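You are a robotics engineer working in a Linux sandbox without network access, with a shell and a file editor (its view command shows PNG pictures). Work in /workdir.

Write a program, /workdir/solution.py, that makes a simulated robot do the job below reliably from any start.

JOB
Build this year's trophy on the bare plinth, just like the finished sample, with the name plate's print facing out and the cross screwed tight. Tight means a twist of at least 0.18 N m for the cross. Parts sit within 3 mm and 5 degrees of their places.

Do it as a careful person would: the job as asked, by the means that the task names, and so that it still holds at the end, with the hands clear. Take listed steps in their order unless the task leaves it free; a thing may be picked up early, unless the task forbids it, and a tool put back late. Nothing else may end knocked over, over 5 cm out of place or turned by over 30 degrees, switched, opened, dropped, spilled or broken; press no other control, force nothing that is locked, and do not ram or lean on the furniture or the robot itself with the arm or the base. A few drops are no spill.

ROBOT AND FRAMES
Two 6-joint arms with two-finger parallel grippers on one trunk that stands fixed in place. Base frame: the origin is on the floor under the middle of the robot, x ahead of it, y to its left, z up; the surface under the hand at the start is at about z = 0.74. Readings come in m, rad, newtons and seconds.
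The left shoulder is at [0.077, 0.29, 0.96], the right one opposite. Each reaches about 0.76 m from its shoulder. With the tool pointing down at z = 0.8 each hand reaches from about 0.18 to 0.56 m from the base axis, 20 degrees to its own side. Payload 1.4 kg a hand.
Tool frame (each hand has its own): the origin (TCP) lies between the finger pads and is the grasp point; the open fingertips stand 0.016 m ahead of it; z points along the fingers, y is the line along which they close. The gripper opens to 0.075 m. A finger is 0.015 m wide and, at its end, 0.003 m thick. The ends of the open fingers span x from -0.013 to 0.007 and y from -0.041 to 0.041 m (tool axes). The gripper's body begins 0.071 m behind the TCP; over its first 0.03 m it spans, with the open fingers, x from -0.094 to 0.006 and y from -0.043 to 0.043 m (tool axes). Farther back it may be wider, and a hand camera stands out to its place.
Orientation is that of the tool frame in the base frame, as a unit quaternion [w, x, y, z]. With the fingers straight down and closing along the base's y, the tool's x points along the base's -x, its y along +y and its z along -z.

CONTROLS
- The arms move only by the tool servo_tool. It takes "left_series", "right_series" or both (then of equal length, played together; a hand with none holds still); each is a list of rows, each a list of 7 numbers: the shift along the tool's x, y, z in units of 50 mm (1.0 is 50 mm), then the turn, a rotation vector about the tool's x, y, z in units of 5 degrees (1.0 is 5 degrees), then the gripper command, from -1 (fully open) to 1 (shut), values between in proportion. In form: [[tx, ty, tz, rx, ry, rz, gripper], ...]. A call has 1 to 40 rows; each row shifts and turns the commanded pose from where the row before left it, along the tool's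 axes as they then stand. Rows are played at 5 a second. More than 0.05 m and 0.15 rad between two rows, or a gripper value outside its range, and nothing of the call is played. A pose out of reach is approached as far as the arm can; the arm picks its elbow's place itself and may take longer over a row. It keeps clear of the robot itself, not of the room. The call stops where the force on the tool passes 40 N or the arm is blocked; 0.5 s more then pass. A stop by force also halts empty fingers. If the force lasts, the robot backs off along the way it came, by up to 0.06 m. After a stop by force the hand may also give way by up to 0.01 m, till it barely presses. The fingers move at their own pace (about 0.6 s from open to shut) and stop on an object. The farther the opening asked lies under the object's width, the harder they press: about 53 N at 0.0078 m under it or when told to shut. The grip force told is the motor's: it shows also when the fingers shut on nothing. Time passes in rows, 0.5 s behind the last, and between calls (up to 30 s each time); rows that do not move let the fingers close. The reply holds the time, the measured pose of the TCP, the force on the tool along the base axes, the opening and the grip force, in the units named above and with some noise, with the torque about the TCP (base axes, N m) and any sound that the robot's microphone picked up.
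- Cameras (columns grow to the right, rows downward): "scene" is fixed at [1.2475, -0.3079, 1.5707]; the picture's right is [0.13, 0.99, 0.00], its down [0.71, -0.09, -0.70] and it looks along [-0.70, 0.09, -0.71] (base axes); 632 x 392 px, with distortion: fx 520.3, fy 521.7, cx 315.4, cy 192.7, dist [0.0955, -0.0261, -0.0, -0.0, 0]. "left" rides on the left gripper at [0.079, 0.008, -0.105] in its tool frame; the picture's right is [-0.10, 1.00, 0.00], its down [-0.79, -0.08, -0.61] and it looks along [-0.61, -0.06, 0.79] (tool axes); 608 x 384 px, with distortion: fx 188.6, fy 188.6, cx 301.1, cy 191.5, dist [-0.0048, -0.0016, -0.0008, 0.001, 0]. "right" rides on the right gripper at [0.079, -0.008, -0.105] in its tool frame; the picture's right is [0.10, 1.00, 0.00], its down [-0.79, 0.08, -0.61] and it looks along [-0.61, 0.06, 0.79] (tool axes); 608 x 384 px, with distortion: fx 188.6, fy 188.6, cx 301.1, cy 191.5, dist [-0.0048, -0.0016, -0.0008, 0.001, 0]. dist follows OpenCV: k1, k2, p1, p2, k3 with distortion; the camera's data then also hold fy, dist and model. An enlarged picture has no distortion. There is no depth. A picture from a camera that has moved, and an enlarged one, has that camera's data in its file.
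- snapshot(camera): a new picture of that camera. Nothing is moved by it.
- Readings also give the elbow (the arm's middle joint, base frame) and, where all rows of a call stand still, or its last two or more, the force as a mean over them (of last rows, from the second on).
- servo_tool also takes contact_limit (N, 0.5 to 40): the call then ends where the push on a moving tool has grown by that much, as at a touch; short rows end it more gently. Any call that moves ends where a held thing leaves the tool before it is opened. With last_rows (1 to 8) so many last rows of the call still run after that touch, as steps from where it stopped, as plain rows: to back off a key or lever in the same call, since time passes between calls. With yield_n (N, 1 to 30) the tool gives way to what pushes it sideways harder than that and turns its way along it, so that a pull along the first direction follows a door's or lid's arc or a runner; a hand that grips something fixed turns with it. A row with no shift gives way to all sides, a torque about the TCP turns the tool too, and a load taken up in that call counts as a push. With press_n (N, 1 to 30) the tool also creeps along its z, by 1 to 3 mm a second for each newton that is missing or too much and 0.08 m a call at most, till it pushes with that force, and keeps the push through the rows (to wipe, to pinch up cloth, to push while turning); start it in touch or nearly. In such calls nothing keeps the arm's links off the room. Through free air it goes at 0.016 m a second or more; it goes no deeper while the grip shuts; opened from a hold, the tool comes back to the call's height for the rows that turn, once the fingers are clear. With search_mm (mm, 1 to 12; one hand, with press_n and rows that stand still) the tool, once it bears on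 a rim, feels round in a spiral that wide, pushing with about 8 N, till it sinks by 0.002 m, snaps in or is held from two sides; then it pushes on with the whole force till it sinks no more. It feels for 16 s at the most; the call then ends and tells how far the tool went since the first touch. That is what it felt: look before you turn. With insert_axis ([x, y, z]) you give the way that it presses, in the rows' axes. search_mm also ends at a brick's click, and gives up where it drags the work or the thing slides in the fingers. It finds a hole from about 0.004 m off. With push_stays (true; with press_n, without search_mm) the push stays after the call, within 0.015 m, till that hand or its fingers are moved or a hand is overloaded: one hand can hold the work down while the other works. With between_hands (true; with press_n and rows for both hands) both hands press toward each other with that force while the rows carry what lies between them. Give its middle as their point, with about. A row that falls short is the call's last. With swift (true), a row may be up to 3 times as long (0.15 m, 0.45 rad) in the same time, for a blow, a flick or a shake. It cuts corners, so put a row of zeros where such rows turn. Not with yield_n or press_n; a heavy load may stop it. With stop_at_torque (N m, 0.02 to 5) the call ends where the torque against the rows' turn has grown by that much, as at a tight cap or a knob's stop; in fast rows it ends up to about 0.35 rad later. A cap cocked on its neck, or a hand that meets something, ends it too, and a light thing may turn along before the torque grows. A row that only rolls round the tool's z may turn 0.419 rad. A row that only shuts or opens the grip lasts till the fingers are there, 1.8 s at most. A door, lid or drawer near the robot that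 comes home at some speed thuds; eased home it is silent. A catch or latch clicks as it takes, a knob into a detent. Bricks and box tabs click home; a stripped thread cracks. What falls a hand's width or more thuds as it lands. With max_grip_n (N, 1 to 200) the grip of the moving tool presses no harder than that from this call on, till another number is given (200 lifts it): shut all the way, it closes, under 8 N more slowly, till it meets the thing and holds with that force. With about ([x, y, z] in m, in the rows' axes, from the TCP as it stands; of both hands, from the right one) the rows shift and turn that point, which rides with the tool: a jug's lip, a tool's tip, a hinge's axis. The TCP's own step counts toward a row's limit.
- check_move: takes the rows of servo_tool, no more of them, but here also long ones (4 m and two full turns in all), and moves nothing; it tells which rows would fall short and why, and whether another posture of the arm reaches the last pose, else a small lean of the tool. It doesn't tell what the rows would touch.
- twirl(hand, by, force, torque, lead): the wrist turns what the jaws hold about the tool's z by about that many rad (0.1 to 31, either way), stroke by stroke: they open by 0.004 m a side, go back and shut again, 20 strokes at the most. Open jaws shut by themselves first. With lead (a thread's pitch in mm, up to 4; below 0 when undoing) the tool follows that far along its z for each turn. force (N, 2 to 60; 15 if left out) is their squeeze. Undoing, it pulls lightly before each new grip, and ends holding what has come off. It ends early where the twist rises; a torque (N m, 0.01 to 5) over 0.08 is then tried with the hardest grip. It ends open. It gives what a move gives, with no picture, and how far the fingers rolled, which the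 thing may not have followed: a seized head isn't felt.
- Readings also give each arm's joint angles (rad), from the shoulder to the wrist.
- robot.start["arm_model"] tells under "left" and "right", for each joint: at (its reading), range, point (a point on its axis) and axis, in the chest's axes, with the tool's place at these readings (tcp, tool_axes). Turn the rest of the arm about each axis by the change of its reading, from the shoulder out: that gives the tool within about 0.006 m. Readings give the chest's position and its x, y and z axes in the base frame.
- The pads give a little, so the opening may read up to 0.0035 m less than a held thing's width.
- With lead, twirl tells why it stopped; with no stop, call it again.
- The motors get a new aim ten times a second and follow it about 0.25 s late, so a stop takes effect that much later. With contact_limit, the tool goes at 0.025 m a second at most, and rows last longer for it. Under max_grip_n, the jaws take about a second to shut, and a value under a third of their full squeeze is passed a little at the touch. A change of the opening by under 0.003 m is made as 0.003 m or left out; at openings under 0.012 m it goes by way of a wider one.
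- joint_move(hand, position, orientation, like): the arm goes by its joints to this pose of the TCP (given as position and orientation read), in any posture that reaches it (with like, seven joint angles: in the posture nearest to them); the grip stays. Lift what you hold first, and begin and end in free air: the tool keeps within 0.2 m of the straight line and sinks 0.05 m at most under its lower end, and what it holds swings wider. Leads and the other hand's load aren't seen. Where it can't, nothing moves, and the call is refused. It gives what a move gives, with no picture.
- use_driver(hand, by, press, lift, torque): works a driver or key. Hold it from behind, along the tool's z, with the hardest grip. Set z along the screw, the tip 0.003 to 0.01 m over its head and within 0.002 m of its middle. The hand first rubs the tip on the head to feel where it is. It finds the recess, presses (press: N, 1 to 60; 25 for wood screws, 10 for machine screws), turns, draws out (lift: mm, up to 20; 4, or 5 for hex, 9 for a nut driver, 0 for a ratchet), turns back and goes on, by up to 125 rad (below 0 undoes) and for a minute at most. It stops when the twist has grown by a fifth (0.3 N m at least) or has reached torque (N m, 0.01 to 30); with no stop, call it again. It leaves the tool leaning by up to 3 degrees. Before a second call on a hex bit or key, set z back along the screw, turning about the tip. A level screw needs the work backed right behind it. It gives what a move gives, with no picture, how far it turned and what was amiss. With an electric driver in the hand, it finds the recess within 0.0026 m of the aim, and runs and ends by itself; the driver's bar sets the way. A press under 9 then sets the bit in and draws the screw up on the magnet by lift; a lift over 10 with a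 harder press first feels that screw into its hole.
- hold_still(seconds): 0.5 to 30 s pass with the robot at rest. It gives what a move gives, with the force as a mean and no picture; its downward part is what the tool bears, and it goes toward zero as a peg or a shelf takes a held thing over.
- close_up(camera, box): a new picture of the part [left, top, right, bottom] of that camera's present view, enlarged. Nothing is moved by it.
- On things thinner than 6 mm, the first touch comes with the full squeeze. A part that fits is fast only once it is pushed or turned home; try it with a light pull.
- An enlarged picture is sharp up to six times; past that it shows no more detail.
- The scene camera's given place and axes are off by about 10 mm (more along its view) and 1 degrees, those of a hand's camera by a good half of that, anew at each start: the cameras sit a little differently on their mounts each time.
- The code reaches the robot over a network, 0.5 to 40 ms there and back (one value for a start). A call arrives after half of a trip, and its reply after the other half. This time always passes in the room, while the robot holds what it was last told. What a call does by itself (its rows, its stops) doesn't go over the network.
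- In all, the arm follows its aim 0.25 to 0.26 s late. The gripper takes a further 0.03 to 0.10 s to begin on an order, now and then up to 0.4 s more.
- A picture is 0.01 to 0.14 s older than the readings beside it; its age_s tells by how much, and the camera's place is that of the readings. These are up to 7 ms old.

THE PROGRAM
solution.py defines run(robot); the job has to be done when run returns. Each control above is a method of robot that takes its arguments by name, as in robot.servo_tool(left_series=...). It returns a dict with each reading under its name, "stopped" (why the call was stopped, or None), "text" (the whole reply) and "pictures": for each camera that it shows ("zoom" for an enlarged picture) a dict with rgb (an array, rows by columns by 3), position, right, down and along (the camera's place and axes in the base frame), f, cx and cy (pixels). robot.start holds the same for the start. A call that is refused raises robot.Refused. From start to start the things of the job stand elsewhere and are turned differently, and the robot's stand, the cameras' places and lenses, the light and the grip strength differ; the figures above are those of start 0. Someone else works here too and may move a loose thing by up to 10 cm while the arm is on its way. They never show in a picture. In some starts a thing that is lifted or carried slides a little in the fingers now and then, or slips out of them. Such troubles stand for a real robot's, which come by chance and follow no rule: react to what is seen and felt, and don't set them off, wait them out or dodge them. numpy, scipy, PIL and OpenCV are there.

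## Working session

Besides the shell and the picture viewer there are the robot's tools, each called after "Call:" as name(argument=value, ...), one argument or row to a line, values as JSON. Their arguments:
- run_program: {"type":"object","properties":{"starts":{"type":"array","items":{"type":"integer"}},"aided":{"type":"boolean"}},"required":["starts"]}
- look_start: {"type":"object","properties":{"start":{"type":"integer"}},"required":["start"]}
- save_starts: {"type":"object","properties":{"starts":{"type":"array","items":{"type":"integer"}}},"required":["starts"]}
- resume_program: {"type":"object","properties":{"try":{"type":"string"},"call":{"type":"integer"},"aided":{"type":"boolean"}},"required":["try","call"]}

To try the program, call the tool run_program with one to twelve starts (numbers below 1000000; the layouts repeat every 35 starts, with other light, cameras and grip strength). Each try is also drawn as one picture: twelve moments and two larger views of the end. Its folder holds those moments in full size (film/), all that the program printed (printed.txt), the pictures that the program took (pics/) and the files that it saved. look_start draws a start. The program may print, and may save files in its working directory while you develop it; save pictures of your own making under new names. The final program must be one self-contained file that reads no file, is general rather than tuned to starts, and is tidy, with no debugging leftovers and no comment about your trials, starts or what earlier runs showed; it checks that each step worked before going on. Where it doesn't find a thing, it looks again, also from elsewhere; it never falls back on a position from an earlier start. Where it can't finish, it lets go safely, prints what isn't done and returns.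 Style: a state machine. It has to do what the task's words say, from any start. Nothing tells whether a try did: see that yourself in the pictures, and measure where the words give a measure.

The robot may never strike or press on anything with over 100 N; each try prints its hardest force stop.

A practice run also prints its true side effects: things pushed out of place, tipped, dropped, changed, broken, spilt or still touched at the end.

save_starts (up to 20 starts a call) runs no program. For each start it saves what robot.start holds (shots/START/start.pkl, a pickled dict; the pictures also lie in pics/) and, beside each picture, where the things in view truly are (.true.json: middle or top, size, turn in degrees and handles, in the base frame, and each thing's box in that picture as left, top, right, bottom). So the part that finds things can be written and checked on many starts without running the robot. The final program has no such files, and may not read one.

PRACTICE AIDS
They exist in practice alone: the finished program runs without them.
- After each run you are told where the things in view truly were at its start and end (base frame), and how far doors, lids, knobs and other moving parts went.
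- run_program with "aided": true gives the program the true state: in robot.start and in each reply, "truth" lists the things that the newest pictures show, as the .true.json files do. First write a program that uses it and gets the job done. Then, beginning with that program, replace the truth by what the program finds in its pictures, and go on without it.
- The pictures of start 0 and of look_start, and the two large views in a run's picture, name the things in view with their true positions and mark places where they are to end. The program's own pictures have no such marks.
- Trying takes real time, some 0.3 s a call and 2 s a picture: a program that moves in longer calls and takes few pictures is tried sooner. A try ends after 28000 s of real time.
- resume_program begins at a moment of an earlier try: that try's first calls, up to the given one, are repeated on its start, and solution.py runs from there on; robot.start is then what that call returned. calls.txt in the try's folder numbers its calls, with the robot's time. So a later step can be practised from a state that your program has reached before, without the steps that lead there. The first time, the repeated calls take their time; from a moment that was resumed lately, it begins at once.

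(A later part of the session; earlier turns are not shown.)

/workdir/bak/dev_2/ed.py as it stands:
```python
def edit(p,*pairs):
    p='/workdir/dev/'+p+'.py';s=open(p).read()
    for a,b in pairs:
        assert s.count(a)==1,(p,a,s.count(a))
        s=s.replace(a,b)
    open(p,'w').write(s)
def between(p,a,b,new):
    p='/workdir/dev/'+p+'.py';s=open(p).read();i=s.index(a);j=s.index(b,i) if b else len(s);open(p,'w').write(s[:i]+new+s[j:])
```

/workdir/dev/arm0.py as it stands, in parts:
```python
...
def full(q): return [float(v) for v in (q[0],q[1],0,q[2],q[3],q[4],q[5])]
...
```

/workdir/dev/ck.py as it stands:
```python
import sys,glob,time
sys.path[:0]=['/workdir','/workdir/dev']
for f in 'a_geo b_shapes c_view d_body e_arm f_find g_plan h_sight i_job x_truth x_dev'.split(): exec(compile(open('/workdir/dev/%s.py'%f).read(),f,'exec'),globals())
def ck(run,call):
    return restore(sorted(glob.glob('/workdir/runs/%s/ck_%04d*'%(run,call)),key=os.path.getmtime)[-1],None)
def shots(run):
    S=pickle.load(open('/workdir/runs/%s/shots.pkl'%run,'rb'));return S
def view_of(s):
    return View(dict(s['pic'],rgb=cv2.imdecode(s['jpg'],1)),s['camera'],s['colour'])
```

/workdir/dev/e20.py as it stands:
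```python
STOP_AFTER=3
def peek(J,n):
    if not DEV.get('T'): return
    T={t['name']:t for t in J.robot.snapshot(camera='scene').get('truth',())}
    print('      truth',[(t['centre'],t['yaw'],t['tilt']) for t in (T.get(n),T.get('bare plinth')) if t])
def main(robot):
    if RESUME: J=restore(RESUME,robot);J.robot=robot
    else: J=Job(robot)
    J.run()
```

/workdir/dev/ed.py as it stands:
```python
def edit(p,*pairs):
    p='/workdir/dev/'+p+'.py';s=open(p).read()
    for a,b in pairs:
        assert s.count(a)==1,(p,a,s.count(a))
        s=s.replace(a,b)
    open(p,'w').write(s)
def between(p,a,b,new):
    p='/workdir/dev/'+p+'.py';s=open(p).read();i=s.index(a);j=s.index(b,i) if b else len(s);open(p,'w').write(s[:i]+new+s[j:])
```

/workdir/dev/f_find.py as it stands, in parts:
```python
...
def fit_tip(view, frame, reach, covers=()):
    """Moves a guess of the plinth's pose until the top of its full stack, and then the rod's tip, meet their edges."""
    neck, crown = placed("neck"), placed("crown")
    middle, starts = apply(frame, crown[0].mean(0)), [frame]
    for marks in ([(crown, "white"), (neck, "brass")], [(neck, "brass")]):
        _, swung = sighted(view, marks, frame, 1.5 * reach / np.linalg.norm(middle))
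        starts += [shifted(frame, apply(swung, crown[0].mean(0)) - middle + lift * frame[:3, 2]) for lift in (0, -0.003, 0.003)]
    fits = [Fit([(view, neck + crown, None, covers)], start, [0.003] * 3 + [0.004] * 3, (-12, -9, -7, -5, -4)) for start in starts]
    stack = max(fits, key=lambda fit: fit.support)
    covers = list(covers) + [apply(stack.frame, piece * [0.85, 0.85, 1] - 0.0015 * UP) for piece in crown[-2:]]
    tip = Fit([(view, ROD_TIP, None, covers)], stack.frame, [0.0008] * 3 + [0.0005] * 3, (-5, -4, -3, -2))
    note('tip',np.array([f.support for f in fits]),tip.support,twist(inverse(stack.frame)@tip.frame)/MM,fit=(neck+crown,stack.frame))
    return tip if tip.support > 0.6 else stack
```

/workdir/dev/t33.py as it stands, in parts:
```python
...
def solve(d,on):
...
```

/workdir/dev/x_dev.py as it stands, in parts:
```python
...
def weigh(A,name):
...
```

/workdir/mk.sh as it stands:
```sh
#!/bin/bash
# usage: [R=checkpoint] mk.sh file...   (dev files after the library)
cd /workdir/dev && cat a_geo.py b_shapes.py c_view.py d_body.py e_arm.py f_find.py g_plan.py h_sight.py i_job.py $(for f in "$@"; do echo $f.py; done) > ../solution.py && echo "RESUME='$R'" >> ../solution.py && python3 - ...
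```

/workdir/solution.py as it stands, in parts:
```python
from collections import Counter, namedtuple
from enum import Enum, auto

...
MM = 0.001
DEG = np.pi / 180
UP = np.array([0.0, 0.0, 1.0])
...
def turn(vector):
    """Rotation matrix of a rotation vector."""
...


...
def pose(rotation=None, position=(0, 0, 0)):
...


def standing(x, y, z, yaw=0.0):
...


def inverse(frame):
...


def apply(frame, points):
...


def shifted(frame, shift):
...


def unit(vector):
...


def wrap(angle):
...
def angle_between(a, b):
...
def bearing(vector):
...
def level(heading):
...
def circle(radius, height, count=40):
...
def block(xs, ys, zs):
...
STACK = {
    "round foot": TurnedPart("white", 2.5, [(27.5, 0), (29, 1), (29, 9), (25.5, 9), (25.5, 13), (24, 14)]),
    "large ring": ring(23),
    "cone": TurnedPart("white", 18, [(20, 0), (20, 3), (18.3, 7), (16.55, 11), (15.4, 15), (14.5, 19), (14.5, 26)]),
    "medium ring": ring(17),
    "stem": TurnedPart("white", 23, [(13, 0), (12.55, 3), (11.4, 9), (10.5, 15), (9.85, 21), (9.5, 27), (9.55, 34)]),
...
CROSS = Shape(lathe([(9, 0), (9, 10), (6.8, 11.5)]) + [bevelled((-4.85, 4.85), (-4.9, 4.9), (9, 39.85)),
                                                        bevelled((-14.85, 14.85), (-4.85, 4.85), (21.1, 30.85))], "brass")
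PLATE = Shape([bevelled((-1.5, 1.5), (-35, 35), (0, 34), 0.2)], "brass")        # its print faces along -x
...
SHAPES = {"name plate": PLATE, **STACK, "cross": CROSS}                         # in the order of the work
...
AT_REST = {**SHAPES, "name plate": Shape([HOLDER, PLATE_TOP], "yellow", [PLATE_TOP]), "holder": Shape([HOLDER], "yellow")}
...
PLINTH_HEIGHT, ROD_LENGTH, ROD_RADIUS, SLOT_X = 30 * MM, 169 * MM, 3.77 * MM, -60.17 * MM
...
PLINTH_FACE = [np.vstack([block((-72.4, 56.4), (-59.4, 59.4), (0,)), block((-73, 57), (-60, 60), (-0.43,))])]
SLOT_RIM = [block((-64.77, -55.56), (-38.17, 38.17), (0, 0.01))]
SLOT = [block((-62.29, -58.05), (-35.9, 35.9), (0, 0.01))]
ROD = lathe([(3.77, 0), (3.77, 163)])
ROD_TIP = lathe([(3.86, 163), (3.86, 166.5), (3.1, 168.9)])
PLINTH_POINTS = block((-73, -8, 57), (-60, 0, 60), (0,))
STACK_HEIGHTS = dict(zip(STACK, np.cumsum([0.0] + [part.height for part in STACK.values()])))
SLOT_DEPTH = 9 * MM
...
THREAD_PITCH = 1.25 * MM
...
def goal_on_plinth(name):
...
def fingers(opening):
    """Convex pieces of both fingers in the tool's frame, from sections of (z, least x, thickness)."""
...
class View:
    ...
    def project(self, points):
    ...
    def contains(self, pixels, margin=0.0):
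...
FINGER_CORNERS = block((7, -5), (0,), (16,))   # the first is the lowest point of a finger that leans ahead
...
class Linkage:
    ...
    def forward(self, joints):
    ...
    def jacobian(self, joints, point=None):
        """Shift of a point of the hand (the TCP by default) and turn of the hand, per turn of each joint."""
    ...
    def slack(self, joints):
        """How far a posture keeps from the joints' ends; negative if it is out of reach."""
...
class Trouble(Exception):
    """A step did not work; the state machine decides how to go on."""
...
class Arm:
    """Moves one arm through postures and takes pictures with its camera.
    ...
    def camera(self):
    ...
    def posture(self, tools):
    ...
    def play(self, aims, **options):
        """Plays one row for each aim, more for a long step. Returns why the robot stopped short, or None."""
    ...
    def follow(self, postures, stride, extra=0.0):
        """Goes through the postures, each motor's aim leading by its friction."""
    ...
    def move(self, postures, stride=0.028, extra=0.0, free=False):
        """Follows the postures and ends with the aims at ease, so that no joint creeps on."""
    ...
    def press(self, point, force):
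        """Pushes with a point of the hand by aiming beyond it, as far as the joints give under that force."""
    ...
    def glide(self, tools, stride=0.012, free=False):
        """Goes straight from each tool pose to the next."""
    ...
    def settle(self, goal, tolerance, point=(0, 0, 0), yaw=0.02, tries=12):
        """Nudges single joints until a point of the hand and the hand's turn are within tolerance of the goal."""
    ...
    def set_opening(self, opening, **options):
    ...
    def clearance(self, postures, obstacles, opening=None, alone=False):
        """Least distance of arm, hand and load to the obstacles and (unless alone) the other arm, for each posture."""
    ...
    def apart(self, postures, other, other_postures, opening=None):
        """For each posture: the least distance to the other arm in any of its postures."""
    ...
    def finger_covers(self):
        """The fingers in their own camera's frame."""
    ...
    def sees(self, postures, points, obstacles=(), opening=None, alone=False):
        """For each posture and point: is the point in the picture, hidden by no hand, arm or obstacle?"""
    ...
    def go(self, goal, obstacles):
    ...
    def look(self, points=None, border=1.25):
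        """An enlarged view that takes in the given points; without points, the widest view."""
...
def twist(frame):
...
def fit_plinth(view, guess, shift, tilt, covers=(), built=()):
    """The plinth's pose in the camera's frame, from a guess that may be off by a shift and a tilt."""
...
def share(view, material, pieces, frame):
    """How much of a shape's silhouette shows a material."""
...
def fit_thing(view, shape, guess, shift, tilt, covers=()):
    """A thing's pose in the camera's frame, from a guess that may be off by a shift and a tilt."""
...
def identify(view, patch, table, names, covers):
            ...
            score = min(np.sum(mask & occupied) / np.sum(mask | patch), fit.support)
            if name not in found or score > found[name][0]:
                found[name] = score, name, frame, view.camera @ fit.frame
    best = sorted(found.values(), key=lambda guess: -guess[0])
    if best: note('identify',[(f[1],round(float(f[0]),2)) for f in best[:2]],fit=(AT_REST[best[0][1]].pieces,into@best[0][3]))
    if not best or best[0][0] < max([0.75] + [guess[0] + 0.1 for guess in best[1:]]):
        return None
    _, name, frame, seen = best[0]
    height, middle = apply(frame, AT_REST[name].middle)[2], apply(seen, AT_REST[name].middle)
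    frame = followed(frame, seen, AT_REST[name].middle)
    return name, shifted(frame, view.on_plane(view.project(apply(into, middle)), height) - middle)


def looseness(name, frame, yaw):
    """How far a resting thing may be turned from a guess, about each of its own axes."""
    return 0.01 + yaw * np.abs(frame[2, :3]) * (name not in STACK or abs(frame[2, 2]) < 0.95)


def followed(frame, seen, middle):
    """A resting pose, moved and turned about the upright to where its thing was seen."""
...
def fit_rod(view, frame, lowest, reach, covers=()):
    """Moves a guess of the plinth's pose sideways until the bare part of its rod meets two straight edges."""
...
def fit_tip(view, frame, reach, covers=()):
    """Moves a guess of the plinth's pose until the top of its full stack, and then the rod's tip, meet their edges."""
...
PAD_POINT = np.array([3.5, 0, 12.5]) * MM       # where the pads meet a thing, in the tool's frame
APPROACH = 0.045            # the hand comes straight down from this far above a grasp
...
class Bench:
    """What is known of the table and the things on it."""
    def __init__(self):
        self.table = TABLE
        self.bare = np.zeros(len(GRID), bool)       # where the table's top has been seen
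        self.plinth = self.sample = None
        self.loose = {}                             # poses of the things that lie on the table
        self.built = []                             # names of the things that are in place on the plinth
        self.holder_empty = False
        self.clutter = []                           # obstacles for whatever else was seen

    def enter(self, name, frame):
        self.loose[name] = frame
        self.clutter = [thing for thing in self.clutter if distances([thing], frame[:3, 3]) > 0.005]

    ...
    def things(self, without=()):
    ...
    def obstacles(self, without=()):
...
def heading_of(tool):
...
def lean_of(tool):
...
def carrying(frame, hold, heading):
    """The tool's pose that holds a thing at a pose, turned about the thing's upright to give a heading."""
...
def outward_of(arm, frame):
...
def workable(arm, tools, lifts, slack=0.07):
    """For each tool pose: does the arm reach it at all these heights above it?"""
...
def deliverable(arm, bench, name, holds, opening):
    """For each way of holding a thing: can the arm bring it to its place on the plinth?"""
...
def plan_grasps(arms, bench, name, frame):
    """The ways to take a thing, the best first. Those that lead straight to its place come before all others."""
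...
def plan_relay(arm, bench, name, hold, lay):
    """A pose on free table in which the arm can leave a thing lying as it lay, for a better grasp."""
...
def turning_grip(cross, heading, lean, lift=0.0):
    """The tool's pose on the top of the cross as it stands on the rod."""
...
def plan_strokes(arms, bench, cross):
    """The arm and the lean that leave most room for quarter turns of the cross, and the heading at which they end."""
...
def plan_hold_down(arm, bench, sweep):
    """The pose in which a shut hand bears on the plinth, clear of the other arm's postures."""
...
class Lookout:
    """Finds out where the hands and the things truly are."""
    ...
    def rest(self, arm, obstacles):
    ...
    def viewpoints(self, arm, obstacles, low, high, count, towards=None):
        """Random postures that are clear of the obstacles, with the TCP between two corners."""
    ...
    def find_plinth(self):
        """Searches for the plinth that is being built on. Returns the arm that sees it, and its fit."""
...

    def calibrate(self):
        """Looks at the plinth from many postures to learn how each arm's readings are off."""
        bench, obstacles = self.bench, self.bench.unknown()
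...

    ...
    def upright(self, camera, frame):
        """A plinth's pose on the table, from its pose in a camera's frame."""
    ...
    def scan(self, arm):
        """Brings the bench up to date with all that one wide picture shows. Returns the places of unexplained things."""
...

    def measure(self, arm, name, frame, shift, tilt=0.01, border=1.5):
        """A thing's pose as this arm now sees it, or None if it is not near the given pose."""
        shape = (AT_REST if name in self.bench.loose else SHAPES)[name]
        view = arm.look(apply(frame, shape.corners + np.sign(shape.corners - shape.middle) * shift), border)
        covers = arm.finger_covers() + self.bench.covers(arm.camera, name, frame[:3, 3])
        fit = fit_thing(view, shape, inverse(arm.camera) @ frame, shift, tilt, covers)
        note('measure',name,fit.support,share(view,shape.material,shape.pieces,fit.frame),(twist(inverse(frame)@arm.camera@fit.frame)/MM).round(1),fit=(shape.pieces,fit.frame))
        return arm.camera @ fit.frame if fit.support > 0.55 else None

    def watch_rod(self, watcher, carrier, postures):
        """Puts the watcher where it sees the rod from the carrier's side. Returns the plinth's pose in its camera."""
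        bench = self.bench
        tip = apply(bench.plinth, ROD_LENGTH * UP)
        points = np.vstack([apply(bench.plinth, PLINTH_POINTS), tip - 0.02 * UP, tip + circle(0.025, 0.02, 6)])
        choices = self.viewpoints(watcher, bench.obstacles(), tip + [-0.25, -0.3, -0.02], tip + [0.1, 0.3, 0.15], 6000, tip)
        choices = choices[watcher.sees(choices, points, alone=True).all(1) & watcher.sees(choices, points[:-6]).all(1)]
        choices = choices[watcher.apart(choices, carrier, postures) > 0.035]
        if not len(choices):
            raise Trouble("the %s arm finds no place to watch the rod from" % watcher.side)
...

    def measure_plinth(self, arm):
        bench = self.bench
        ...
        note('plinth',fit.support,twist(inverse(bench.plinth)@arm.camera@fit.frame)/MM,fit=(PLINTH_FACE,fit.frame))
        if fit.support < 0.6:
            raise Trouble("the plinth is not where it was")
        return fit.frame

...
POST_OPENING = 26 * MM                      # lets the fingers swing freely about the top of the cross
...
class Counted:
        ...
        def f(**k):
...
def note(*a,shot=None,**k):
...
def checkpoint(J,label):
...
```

View /workdir/v/a.png

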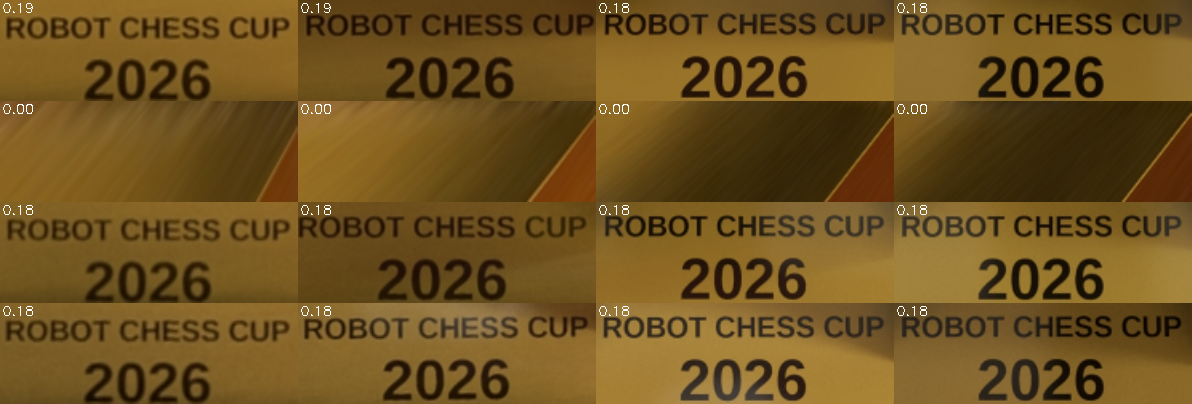

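```bash
cd /workdir && python3 - <<'EOF'
import sys;sys.path.insert(0,'dev')
from ed import *
edit('f_find',('''def looseness(''','''def print_reversed(view, frame):
    """Does the name plate clearly bear its print on the face that should be blank, as far as this view tells?"""
    facing = unit(apply(inverse(frame), (0, 0, 0)))[0]
    along, up = np.meshgrid(np.linspace(-31, 31, 186), np.linspace(11, 32, 63))
    pixels = view.project(apply(frame, np.stack([np.full(up.shape, 1.5 * np.sign(facing)), along, up], -1) * MM))
    face = np.log(cv2.remap(view.rgb[..., 0], *np.float32(pixels).transpose(2, 0, 1), cv2.INTER_LINEAR) + 6)
    ink = np.mean(cv2.morphologyEx(face, cv2.MORPH_BLACKHAT, np.ones((11, 11))) > 0.2)
    legible = abs(facing) * view.focal / np.linalg.norm(frame[:3, 3]) > 1200 and view.contains(pixels).all()
    note('print',facing,abs(facing) * view.focal / np.linalg.norm(frame[:3, 3]),legible,ink)
    return legible and (ink < 0.01 if facing < 0 else ink > 0.1)


def looseness('''),
('''    height, middle = apply(frame, AT_REST[name].middle)[2], apply(seen, AT_REST[name].middle)
    frame = followed(frame, seen, AT_REST[name].middle)
''','''    height, middle = apply(frame, AT_REST[name].middle)[2], apply(seen, AT_REST[name].middle)
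    frame = followed(frame, seen, AT_REST[name].middle)
    if name == "name plate" and print_reversed(view, into @ seen):
        frame = frame @ pose(turn(np.pi * UP))
'''))
between('h_sight',"    def measure(self","    def watch_rod",'''    def measure(self, arm, name, frame, shift, tilt=0.01, border=1.5):
        """A thing's pose as this arm now sees it, or None if it is not near the given pose."""
        shape = (AT_REST if name in self.bench.loose else SHAPES)[name]
        view = arm.look(apply(frame, shape.corners + np.sign(shape.corners - shape.middle) * shift), border)
        covers = arm.finger_covers() + self.bench.covers(arm.camera, name, frame[:3, 3])
        fit = fit_thing(view, shape, inverse(arm.camera) @ frame, shift, tilt, covers)
        note('measure',name,fit.support,share(view,shape.material,shape.pieces,fit.frame),(twist(inverse(frame)@arm.camera@fit.frame)/MM).round(1),fit=(shape.pieces,fit.frame))
        if name == "name plate" and name in self.bench.built and print_reversed(view, fit.frame):
            return None
        return arm.camera @ fit.frame if fit.support > 0.55 else None

    def misplacement(self, arm, plinth, name, yaw=0.0):
        """How far a thing is from its place on the plinth, along and about its own axes; None if it is not seen there."""
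        goal = arm.camera @ plinth @ goal_on_plinth(name) @ pose(turn(yaw * UP))
        seen = self.measure(arm, name, goal, 0.005 if name == "cross" else 0.003, (0.02, 0.02, 0.1))
        return None if seen is None else twist(inverse(goal) @ seen)

''')
between('h_sight',"    def watch_rod","    def measure_plinth",'''    def watch(self, watcher, across, postures):
        """Puts an arm where it sees the whole trophy across a heading, clear of the other arm's postures.

        Returns the plinth's pose in its camera's frame.
        """
        bench = self.bench
        tip = apply(bench.plinth, ROD_LENGTH * UP)
        points = np.vstack([apply(bench.plinth, PLINTH_POINTS), tip - 0.02 * UP, tip + circle(0.025, 0.02, 6)])
        choices = self.viewpoints(watcher, bench.obstacles(), tip + [-0.25, -0.3, -0.02], tip + [0.1, 0.3, 0.15], 6000, tip)
        choices = choices[watcher.sees(choices, points, alone=True).all(1) & watcher.sees(choices, points[:-6]).all(1)]
        choices = choices[watcher.apart(choices, watcher.other, postures) > 0.035]
        if not len(choices):
            raise Trouble("the %s arm finds no place to watch the rod from" % watcher.side)
        sights = tip - (watcher.linkage.forward(choices) @ watcher.mount)[:, :3, 3]
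        lengths = np.linalg.norm(sights, axis=1)
        costs = (np.abs(np.abs(wrap(np.arctan2(sights[:, 1], sights[:, 0]) - across)) - np.pi / 2) * 3
                 + np.abs(np.arcsin(-sights[:, 2] / lengths) - 20 * DEG) * 3 + lengths * 8)
        note('watch',len(choices),costs.min(),sights[np.argmin(costs)],across/DEG)
        watcher.go(choices[np.argmin(costs)], bench.obstacles())
        return self.measure_plinth(watcher)

    def face_trophy(self, arm):
        """Puts an arm in front of the trophy and the other at rest. Returns the plinth's pose in its camera's frame."""
        self.rest(arm.other, self.bench.obstacles())
        return self.watch(arm, bearing(self.bench.plinth[:3, 1]) - 0.4 * np.sign(arm.linkage.base[1]), [arm.other.joints])

''')
edit('h_sight',('''        if fit.support < 0.6:
            raise Trouble("the plinth is not where it was")
''','''        bench.plinth_lost = fit.support < 0.6
        if bench.plinth_lost:
            raise Trouble("the plinth is not where it was")
'''))
edit('g_plan',("        self.plinth = self.sample = None\n","        self.plinth = self.sample = None\n        self.plinth_lost = False\n"))
EOF
cat > dev/i_job.py <<'EOF'

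# ---------------------------------------------------------------- the job

CARRYING_GRIP, HARDEST_GRIP = 30, 200       # newtons
HOLDING_DOWN = 22                           # newtons on the plinth while the cross is turned
TIGHT = 0.3                                 # N m as read, well above what the job asks
PATIENCE = 14                               # troubles with one thing before the job is given up


class State(Enum):
    CALIBRATE = auto()
    SURVEY = auto()
    CHOOSE = auto()
    PICK = auto()
    ROUTE = auto()
    SET_DOWN = auto()
    INSERT_PLATE = auto()
    THREAD = auto()
    START_CROSS = auto()
    VERIFY = auto()
    TIGHTEN = auto()
    INSPECT = auto()
    RECOVER = auto()
    FINISH = auto()
    DONE = auto()


class Job:
    """The state machine. Each state is a method that returns the next state or raises Trouble."""

    def __init__(self, robot):
        self.robot = robot
        self.arms = [Arm(robot, side) for side in ("left", "right")]
        self.arms[0].other, self.arms[1].other = self.arms[::-1]
        self.bench = Bench()
        self.lookout = Lookout(self.arms, self.bench)
        self.state = State.CALIBRATE
        self.name = None            # the thing that is being worked on
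        self.arm = self.arms[0]     # the arm that works on it
        self.hold = None            # its pose in that hand, while it is held
        self.width = 0.0            # the opening with which it was taken
        self.last_place = None      # its pose when it was last known
        self.engaged = False        # it is on the rod or in the slot, though still held
        self.unsure = False         # it has left the hand and has not been seen since
        self.tight = False
        self.faults = []            # the things that the last inspection did not find in place
        self.picks, self.troubles = Counter(), Counter()

    def run(self):
        while self.state is not State.DONE:
            checkpoint(self, self.state.name + '_' + str(self.name))
            note('==', self.state.name, self.name)
            try:
                self.state = getattr(self, self.state.name.lower())()
            except (Trouble, self.robot.Refused) as trouble:
                print("Trouble in %s: %s" % (self.state.name, trouble))
                self.troubles[self.name] += 1
                self.state = State.RECOVER if self.troubles[self.name] < PATIENCE + 3 else State.FINISH

    @property
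    def held(self):
        """The pose of the thing in the hand."""
        return self.arm.tool @ self.hold

    @property
    def hopeless(self):
        return max(self.troubles[self.name], self.picks[self.name]) >= PATIENCE

    # -------- finding

    def calibrate(self):
        self.lookout.calibrate()
        return State.SURVEY

    def survey(self):
        self.lookout.survey(list(SHAPES))
        return State.CHOOSE

    def choose(self):
        bench = self.bench
        name = next((name for name in SHAPES if name not in bench.built), None)
        if self.hopeless and (name is None or name == self.name):
            return State.FINISH
        if name is None:
            return State.INSPECT if self.tight else State.TIGHTEN
        if name != self.name:
            self.name, self.last_place = name, None
        if name not in bench.loose:
            self.lookout.survey([name], bench.last_seen.get(name, bench.plinth)[:3, 3])
        if name not in bench.loose:
            self.unsure = self.last_place is not None
            raise Trouble("the %s was not found" % name)
        return State.PICK

    # -------- taking and leaving

    def pick(self):
        bench, name = self.bench, self.name
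        frame, self.last_place = bench.loose[name], None
        self.picks[name] += 1
        grasps = plan_grasps(self.arms, bench, name, frame)
        if not grasps:
            del bench.loose[name]
            raise Trouble("no hand can get at the %s" % name)
        grasp = min(grasps, key=lambda grasp: grasp.cost + self.troubles[name] * self.lookout.random.random())
        self.arm = arm = grasp.arm

        def sighted_grasp(shift, yaw):
            seen = self.lookout.measure(arm, name, bench.loose[name], shift, looseness(name, frame, yaw))
            if seen is not None:
                bench.enter(name, followed(bench.loose[name], seen, AT_REST[name].middle))
            return bench.loose[name] @ inverse(grasp.hold), seen is not None

        tool = frame @ inverse(grasp.hold)
        note('pick',name,arm.side,lean_of(tool)/DEG,heading_of(tool)/DEG,grasp.cost,grasp.opening)
        self.lookout.rest(arm.other, bench.obstacles())
        arm.set_opening(grasp.opening)
        arm.go(arm.posture(shifted(tool, APPROACH * UP)), bench.obstacles())
        self.lookout.scan(arm)
        if bench.loose.get(name) is not frame or arm.clearance(arm.posture(tool), bench.things([name]), alone=True)[0] < 0.002:
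            return State.CHOOSE
        tool, seen = sighted_grasp(0.012, 0.06)
        if not seen:
            del bench.loose[name]
            self.lookout.scan(arm)
            raise Trouble("the %s is not where it was" % name)
        if not workable(arm, [tool], (0, APPROACH), 0.02)[0]:
            return State.CHOOSE
        arm.glide([shifted(tool, lift * UP) for lift in (0.034, 0.004)])
        tool, _ = sighted_grasp(0.003, 0.03)
        note('settle',arm.settle(tool, (0.0012, 0.0012, 0.0007), PAD_POINT))
        arm.set_opening(0, max_grip_n=CARRYING_GRIP)
        frame = bench.loose.pop(name)
        hold, self.width = inverse(arm.tool) @ frame, arm.opening
        across = apply(hold, SHAPES[name].points)[:, 1]
        note('closed',arm.opening/MM,np.ptp(across)/MM)
        if not 0.001 < arm.opening < np.ptp(across) + 0.003:
            raise Trouble("the fingers did not close on the %s" % name)
        self.hold, arm.weight = shifted(hold, (0, -(across.min() + across.max()) / 2, 0)), SHAPES[name].weight
        if name == "name plate":
            bench.loose["holder"], bench.holder_empty = frame, True
        arm.glide([shifted(arm.tool, APPROACH * UP)])
        weigh(arm,name)
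        return State.ROUTE

    def check_hold(self):
        """Measures how the thing sits in the fingers."""
        arm, shape = self.arm, SHAPES[self.name]
        for shift, swing in ((0.003, 0), (0.008, 0), (0.008, 0.2), (0.008, -0.2), (0.008, 0.45), (0.008, -0.45)):
            slid = pose(turn([0, swing, 0]), PAD_POINT) @ pose(None, -PAD_POINT) @ self.hold
            seen = self.lookout.measure(arm, self.name, arm.tool @ slid, shift, 13 * shift, 1.1)
            if seen is not None:
                self.hold = inverse(arm.tool) @ seen
                arm.load = np.c_[apply(self.hold, shape.middle)[None], np.linalg.norm(shape.points - shape.middle, axis=1).max()]
                return
        raise Trouble("the %s is not seen in the hand" % self.name)

    def route(self):
        """Decides what is to be done with the thing in the hand."""
        self.check_hold()
        if self.name == "name plate":
            return State.INSERT_PLATE
        if not deliverable(self.arm, self.bench, self.name, self.hold[None], self.width)[0]:
            return State.SET_DOWN
        return State.THREAD if self.name in STACK else State.START_CROSS

    def release(self):
        self.last_place = self.bench.last_seen[self.name] = self.held
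        self.hold, self.engaged, self.unsure = None, False, True
        self.arm.load, self.arm.weight = None, 0.0
        self.arm.set_opening(self.width + 0.016)

    def set_down(self):
        """Leaves the thing on free table, where it can be taken better."""
        arm, bench, name = self.arm, self.bench, self.name
        frame = plan_relay(arm, bench, name, self.hold, bench.last_seen[name])
        tool = frame @ inverse(self.hold)
        note('relay',frame[:3,3],lean_of(tool)/DEG,heading_of(tool)/DEG)
        self.lookout.rest(arm.other, bench.obstacles())
        arm.go(arm.posture(shifted(tool, APPROACH * UP)), bench.obstacles())
        with suppress(Trouble):
            self.check_hold()
        arm.glide([shifted(frame @ inverse(self.hold), -0.004 * UP)], 0.006)
        self.release()
        self.unsure = False
        arm.glide([shifted(arm.tool, APPROACH * UP)])
        self.lookout.scan(arm)
        return State.CHOOSE

    # -------- the name plate

    def sight_slot(self, plinth, shift):
        """The plinth's pose as the carrying arm sees it, and how far the plate's foot is from the slot's mouth."""
        arm, into = self.arm, inverse(self.arm.camera)
        view = arm.look(np.vstack([apply(plinth, PLINTH_POINTS), apply(self.held, PLATE.corners)]), 1.1)
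        height = apply(inverse(plinth), self.held[:3, 3])[2]
        sunk = [apply(into @ self.held, block((-2, 2), (-36, 36), (-1, -height / MM)))] if height < 0 else []
        plate = fit_thing(view, PLATE, into @ self.held, 0.002, 0.02, arm.finger_covers() + sunk)
        slot = fit_plinth(view, into @ plinth, shift, 0.015, arm.finger_covers() + [apply(plate.frame, PLATE.points)])
        miss = twist(inverse(slot.frame @ pose(None, (SLOT_X, 0, 0))) @ plate.frame)
        note('slot',plate.support,slot.support,'miss',(miss/MM).round(1),fit=(PLATE.pieces,plate.frame),f2=(PLINTH_FACE,slot.frame),f3=(SLOT_RIM,slot.frame),f4=(SLOT,slot.frame))
        if plate.support < 0.5 or slot.support < 0.6:
            self.bench.plinth_lost = slot.support < 0.6
            raise Trouble("the name plate or its slot was not found in the picture")
        self.hold = arm.mount @ plate.frame
        return arm.camera @ slot.frame, miss

    def insert_plate(self):
        arm, bench, plinth = self.arm, self.bench, self.bench.plinth

        def tool_at(height):
            return plinth @ pose(None, (SLOT_X, 0, height)) @ inverse(self.hold)

        self.lookout.rest(arm.other, bench.obstacles())
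        arm.load = None
        arm.go(arm.posture(tool_at(0.04)), bench.obstacles())
        self.check_hold()
        plinth, miss = self.sight_slot(plinth, 0.008)
        arm.glide([tool_at(0.01)], free=True)
        for _ in range(8):
            plinth, miss = self.sight_slot(plinth, 0.003)
            if np.all(np.abs(miss - [0, 0, 0.003, 0, 0, 0]) < [0.0008, 0.0009, 0.002, 0.03, 0.05, 0.012]):
                break
            note('settle',arm.settle(tool_at(0.003), (0.0005, 0.0007, 0.0015), self.hold[:3, 3], 0.005))
        else:
            raise Trouble("the name plate did not come to rest over its slot")
        arm.glide([shifted(arm.tool, -(miss[2] + 0.006) * UP)], 0.002)
        plinth, miss = self.sight_slot(plinth, 0.002)
        if miss[2] > -0.003:
            raise Trouble("the name plate did not go into its slot")
        self.engaged = True
        arm.glide([tool_at(-SLOT_DEPTH - 0.002)], 0.002)
        self.release()
        arm.glide([shifted(arm.tool, APPROACH * UP)])
        peek(self,'name plate')
        return State.VERIFY

    # -------- the rod

    def sight_rod(self, seen_plinth):
        """Where the rod's tip is, as the carrying arm reckons places, and how far the held part's foot is above it.

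        Each camera tells how far the part is from the rod across its line of sight; the two look from different sides.
        """
        arm, watcher, shape, bench = self.arm, self.arm.other, SHAPES[self.name], self.bench
        lowest = STACK_HEIGHTS.get(self.name, STACK_HEIGHTS["neck"])
        region = np.vstack([apply(self.held, shape.corners), apply(bench.plinth, max(lowest, 0.12) * UP)])
        planes, text = [], ''
        for looker in (arm, watcher):
            view, into = looker.look(region, 1.3), inverse(looker.camera)
            covers = [apply(into @ arm.tool, piece) for piece in fingers(arm.opening)] + looker.finger_covers()
            fit = fit_thing(view, shape, into @ self.held, 0.002 if looker is arm else 0.006, 0.03, covers)
            covers += [apply(fit.frame, shape.points)]
            plinth, doubt = (seen_plinth, 0.003) if looker is watcher else (into @ bench.plinth, 0.008)
            rod = fit_rod(view, plinth, lowest, doubt, covers) if self.name in STACK else fit_tip(view, plinth, doubt, covers)
            normal = unit(np.cross(rod.frame[:3, 2], rod.frame[:3, 3]))
            note(fit=(shape.pieces,fit.frame),fit2=(ROD if self.name in STACK else ROD_TIP,rod.frame));text+='%.2f %.2f %s '%(fit.support,rod.support,(twist(inverse(into@self.held)@fit.frame)/MM).round(0))
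            if fit.support < 0.5 or rod.support < 0.35:
                note(text)
                raise Trouble("the %s or the rod was not found in the %s picture" % (self.name, looker.side))
            planes.append(np.r_[looker.camera[:3, :3] @ normal, normal @ fit.frame[:3, 3], normal @ fit.frame[:3, 2]])
            if looker is arm:
                self.hold = arm.mount @ fit.frame
        planes = np.array(planes)
        offset, tilt = np.linalg.solve(planes[:, :2], planes[:, 3:]).T
        ray, eye = inverse(seen_plinth)[:3, :3] @ fit.frame[:3, 3], inverse(seen_plinth)[:3, 3]
        height = eye[2] + ray[2] * ((offset - eye[:2]) @ ray[:2]) / (ray[:2] @ ray[:2]) - ROD_LENGTH
        note('sight',(offset/MM).round(1),height/MM,'tilt',(tilt/DEG).round(1),text)
        return pose(turn([tilt[1], -tilt[0], 0]) @ self.held[:3, :3], self.held[:3, 3] - np.r_[offset, height]), height

    def headings_at_tip(self, asides):
        """Those of the headings, counted from straight out, with which the arm can hold its part over the rod's tip."""
        tip = self.bench.plinth @ pose(None, ROD_LENGTH * UP)
        headings = outward_of(self.arm, tip) + np.asarray(asides)
        fine = workable(self.arm, [carrying(tip, self.hold, heading) for heading in headings], (0.04, 0, -0.01))
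        return headings[fine] if fine.any() else np.array([outward_of(self.arm, tip)])

    def put_on_tip(self, headings, depth):
        """Aligns the held part over the rod, watched by the other arm, and lowers it by turning the shoulder alone."""
        arm, bench = self.arm, self.bench
        tip, heading = bench.plinth @ pose(None, ROD_LENGTH * UP), headings[self.troubles[self.name] % min(3, len(headings))]
        self.lookout.rest(arm.other, bench.obstacles())
        arm.go(arm.posture(shifted(carrying(tip, self.hold, heading), 0.04 * UP)), bench.obstacles())
        self.check_hold()
        tool = carrying(tip, self.hold, heading)
        postures = arm.posture(np.array([shifted(tool, lift * UP) for lift in (0.02, 0.06, -0.04, -0.1)]))
        seen_plinth = self.lookout.watch(arm.other, heading, postures[arm.linkage.slack(postures) > 0])
        arm.glide([shifted(tool, 0.016 * UP)], free=True)
        for _ in range(9):
            tip, height = self.sight_rod(seen_plinth)
            entry = arm.posture(tip @ inverse(self.hold))
            shoulder = -np.eye(6)[1] / arm.linkage.jacobian(entry, tip[:3, 3])[2, 1]
            miss = (arm.linkage.forward(entry - height * shoulder) @ self.hold - self.held)[:2, 3]
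            if np.linalg.norm(miss) < 0.0007 and 0.001 < height < 0.008 and angle_between(tip[:3, 2], self.held[:3, 2]) < 0.035:
                break
            note('settle',arm.settle(arm.linkage.forward(entry - 0.005 * shoulder), (0.0005, 0.0005, 0.002), self.hold[:3, 3]))
        else:
            raise Trouble("the %s did not come to rest over the rod" % self.name)
        arm.move(arm.joints + (height + depth) * shoulder, 0.003)
        return self.sight_rod(seen_plinth)

    def back_off(self):
        self.arm.glide([shifted(self.arm.tool, 0.015 * UP - 0.04 * level(heading_of(self.arm.tool)))])

    def thread(self):
        arm, bench, name = self.arm, self.bench, self.name
        tip, height = self.put_on_tip(self.headings_at_tip((0, 0.2, -0.2)), 0.008)
        if height > -0.003:
            raise Trouble("the %s did not go on the rod" % name)
        self.engaged, arm.load = True, None
        depths = np.arange(height, STACK_HEIGHTS[name] - ROD_LENGTH, -0.002)
        postures = arm.posture(np.array([shifted(tip, depth * UP) for depth in depths]).reshape(-1, 4, 4) @ inverse(self.hold))
        free = (arm.linkage.slack(postures) > 0.03) & (arm.clearance(postures, bench.obstacles(STACK)) > 0.002)
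        count = int(np.argmin(np.r_[free, False]))
        if count:
            note('lower to',depths[count-1]/MM,'of',depths[-1]/MM)
            arm.move(postures[:count], 0.006)
        self.release()
        self.back_off()
        return State.VERIFY

    def in_place(self, arm, plinth, name):
        """Does this arm see the thing in its place? Until it is tight, the cross may still stand high."""
        yaw = bearing(self.bench.last_seen[name][:3, 0]) - bearing(self.bench.plinth[:3, 0]) if name == "cross" else 0.0
        miss = self.lookout.misplacement(arm, plinth, name, yaw)
        if miss is None:
            return False
        rise = 0.009 if name == "cross" and not self.tight else 0.0025
        return np.linalg.norm(miss[:2]) < 0.005 and -0.003 < miss[2] < rise and np.linalg.norm(miss[3:5]) < 0.12

    def verify(self):
        """Looks whether the thing that has left the hand is in its place; if not, looks again from the front."""
        bench, name, lookout = self.bench, self.name, self.lookout
        arm = self.arm if name == "name plate" else self.arm.other
        bench.built = [other for other in bench.built if other != name] + [name]
        fine = False
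        if arm.sees(arm.joints, apply(bench.plinth, PLINTH_POINTS)).mean() > 0.6:
            with suppress(Trouble):
                fine = self.in_place(arm, lookout.measure_plinth(arm), name)
        if not (fine or any(self.in_place(each, lookout.face_trophy(each), name) for each in (arm, arm.other))):
            bench.built.remove(name)
            self.unsure = False
            raise Trouble("the %s is not in its place" % name)
        self.unsure = False
        return State.CHOOSE

    # -------- the cross

    def screwing(self, cross, hold, start, end):
        """The postures that turn the held cross between two headings and follow its thread."""
        return self.arm.posture(np.array([carrying(shifted(cross, THREAD_PITCH * (heading - start) / (2 * np.pi) * UP), hold, heading)
                                          for heading in np.linspace(start, end, 2 + int(abs(end - start) / (4 * DEG)))[1:]]))

    def start_cross(self):
        """Sets the cross on the rod's thread and gives it a first turn."""
        arm, bench = self.arm, self.bench
        headings = self.headings_at_tip(np.arange(30, -41, -10) * DEG)
        tip, height = self.put_on_tip(headings, 0.006)
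        if height > -0.001:
            raise Trouble("the cross did not go on the rod")
        self.engaged = True
        self.lookout.rest(arm.other, bench.obstacles())
        note('first yaw',bearing(self.held[:3,0])/DEG,bearing(bench.plinth[:3,0])/DEG);peek(self,'cross')
        arm.move(self.screwing(shifted(tip, (height - 0.0015) * UP), self.hold, heading_of(arm.tool), headings[-1]), 0.006)
        self.release()
        self.back_off()
        peek(self,'cross')
        return State.VERIFY

    def hold_down(self, arm, sweep):
        bench = self.bench
        tool = plan_hold_down(arm, bench, sweep)
        arm.set_opening(0.0, max_grip_n=CARRYING_GRIP)
        arm.go(arm.posture(shifted(tool, APPROACH * UP)), bench.obstacles())
        tool = shifted(tool, (arm.camera @ self.lookout.measure_plinth(arm) - bench.plinth)[:3, 3])
        arm.glide([shifted(tool, 0.003 * UP)])
        arm.glide([shifted(tool, -0.002 * UP)], 0.004)
        arm.press(FINGER_CORNERS[0], -HOLDING_DOWN * UP)
        note('pressed',(arm.tool-tool)[:3,3]/MM,arm.force)

    def find_cross(self, cross, shift):
        seen = self.lookout.measure(self.arm, "cross", cross, shift, (0.01, 0.01, 0.1))
        if seen is None:
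            self.unsure = True
            raise Trouble("the cross is not seen on the rod")
        return followed(cross, seen, CROSS.middle)

    def stroke(self, cross, first, last, lean):
        """Grips the cross by its square top and turns it until the hand has the last heading or the cross is tight."""
        arm = self.arm
        count=arm.settle(turning_grip(cross, first, lean), (0.001, 0.001, 0.0007), PAD_POINT)
        arm.set_opening(0, max_grip_n=HARDEST_GRIP)
        width, hold, first = arm.opening, inverse(arm.tool) @ cross, heading_of(arm.tool)
        if not 0.007 < width < 0.012:
            raise Trouble("the fingers did not close on the top of the cross")
        marks, log = np.linspace(first, last, 2 + int(abs(first - last) / (20 * DEG))), []
        for start, end in zip(marks, marks[1:]):
            arm.follow(self.screwing(shifted(cross, THREAD_PITCH * (start - first) / (2 * np.pi) * UP), hold, start, end), 0.006)
            self.bench.last_seen["cross"] = followed(cross, arm.tool @ hold, CROSS.middle)
            log.append((arm.twist, (arm.opening - width) / MM))
            self.tight = arm.twist > 1.5 * TIGHT or arm.twist > TIGHT and arm.opening > width + 0.0005
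            if self.tight:
                break
        note('stroke',count,first/DEG,heading_of(arm.tool)/DEG,width/MM,np.array(log).T.ravel(),(cross[2,3]-self.bench.plinth[2,3])/MM)
        arm.play([arm.easy_aim])
        arm.set_opening(POST_OPENING)

    def tighten(self):
        """Turns the cross a quarter turn at a time, while the other hand holds the plinth down."""
        bench = self.bench
        cross = standing(*apply(bench.plinth, (ROD_LENGTH - 0.004) * UP), bearing(bench.last_seen["cross"][:3, 0]))
        arm, lean, headings = plan_strokes(self.arms, bench, cross)
        self.arm = arm
        self.lookout.rest(arm.other, bench.obstacles())
        arm.set_opening(POST_OPENING)
        arm.go(arm.posture(turning_grip(cross, headings.mean(), lean, 0.03)), bench.obstacles())
        cross = self.find_cross(cross, 0.008)
        self.hold_down(arm.other, arm.posture(np.array([turning_grip(cross, heading, lean) for heading in headings[::5]])))
        arm.glide([turning_grip(cross, headings.mean(), lean, 0.004)])
        for count in range(34):
            first = headings[-1] - (headings[-1] - bearing(cross[:3, 0])) % (90 * DEG)
            arm.move(arm.posture(np.array([turning_grip(cross, heading, lean, 0.004)
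                                           for heading in np.linspace(heading_of(arm.tool), first, 20)])), 0.02, free=True)
            cross = self.find_cross(cross, 0.003)
            self.stroke(cross, first + wrap(4 * (bearing(cross[:3, 0]) - first)) / 4, headings[0], lean)
            cross = bench.last_seen["cross"]
            if count % 6 == 5 or self.tight: peek(self,'cross')
            if self.tight:
                break
        else:
            raise Trouble("the cross turns without getting tight")
        for each in (arm, arm.other):
            each.glide([shifted(each.tool, APPROACH * UP)])
        return State.INSPECT

    # -------- ending

    def inspect(self):
        """Looks at the whole trophy, and from a second side at whatever seems amiss."""
        self.faults = list(SHAPES)
        for arm in self.arms:
            if self.faults:
                plinth = self.lookout.face_trophy(arm)
                self.faults = [name for name in self.faults if not self.in_place(arm, plinth, name)]
        if "cross" in self.faults:
            self.tight = False
            raise Trouble("the cross is not down on the crown")
        return State.FINISH

    def recover(self):
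        """Frees both hands and decides where to take the work up again."""
        if self.troubles[self.name] > STOP_AFTER: return State.DONE
        arm, bench = self.arm, self.bench
        if self.hold is not None and (self.engaged or arm.opening < 0.5 * self.width):
            self.release()
        if self.hold is None:
            arm.set_opening(max(arm.opening + 0.01, 0.04))
        for each in (arm, arm.other):
            if workable(each, [each.tool], (0.03,), 0.0)[0]:
                each.glide([shifted(each.tool, 0.03 * UP)], free=True)
        if bench.plinth is None:
            return State.CALIBRATE
        if bench.plinth_lost:
            self.lookout.find_plinth_again()
        if self.hold is None:
            return State.VERIFY if self.unsure and not self.hopeless else State.CHOOSE
        return State.SET_DOWN if self.hopeless or self.troubles[self.name] % 4 == 3 and self.name != "name plate" else State.ROUTE

    def finish(self):
        """Lets go of anything that is still held, as low as it can, takes the hands away and tells what is not done."""
        if self.hold is not None:
            with suppress(Trouble, self.robot.Refused):
                height = apply(self.held, SHAPES[self.name].points)[:, 2].min() - self.bench.table
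                self.arm.glide([shifted(self.arm.tool, -height * UP)], 0.006)
            with suppress(self.robot.Refused):
                self.release()
        for arm in self.arms:
            with suppress(Trouble, self.robot.Refused):
                self.lookout.rest(arm, self.bench.obstacles())
        undone = ["the %s is not in its place" % name for name in SHAPES if name not in self.bench.built or name in self.faults]
        undone += [] if self.tight else ["the cross is not screwed tight"]
        print("Not done: " + "; ".join(undone) if undone else "The trophy is built and its cross is tight.")
        return State.DONE
EOF
python3 - <<'EOF'
import sys;sys.path.insert(0,'/workdir/dev')
from ed import *
edit('a_geo',("from enum import","from contextlib import suppress\nfrom enum import"))
edit('g_plan',("        self.built = []    ","        self.last_seen = {}                         # their last known poses, which outlast a loss\n        self.built = []    "),
("        self.loose[name] = frame\n","        self.loose[name] = self.last_seen[name] = frame\n"))
edit('h_sight',('''    def calibrate(self):''','''    def find_plinth_again(self):
        arm, fit = self.find_plinth()
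        self.bench.plinth, self.bench.plinth_lost = self.upright(arm.camera, fit.frame), False

    def calibrate(self):'''))
edit('f_find',("    note('tip',np.array([f.support for f in fits]),tip.support,twist(inverse(stack.frame)@tip.frame)/MM,fit=(neck+crown,stack.frame))\n","    note(fit=(neck+crown,stack.frame))\n"))
EOF
cd /workdir; sed -i 's/^STOP_AFTER=3/STOP_AFTER=5/' dev/e20.py
./mk.sh x_truth x_dev e20 && python3 -m pyflakes solution.py 2>/dev/null | head
```

```text
(no output)
```

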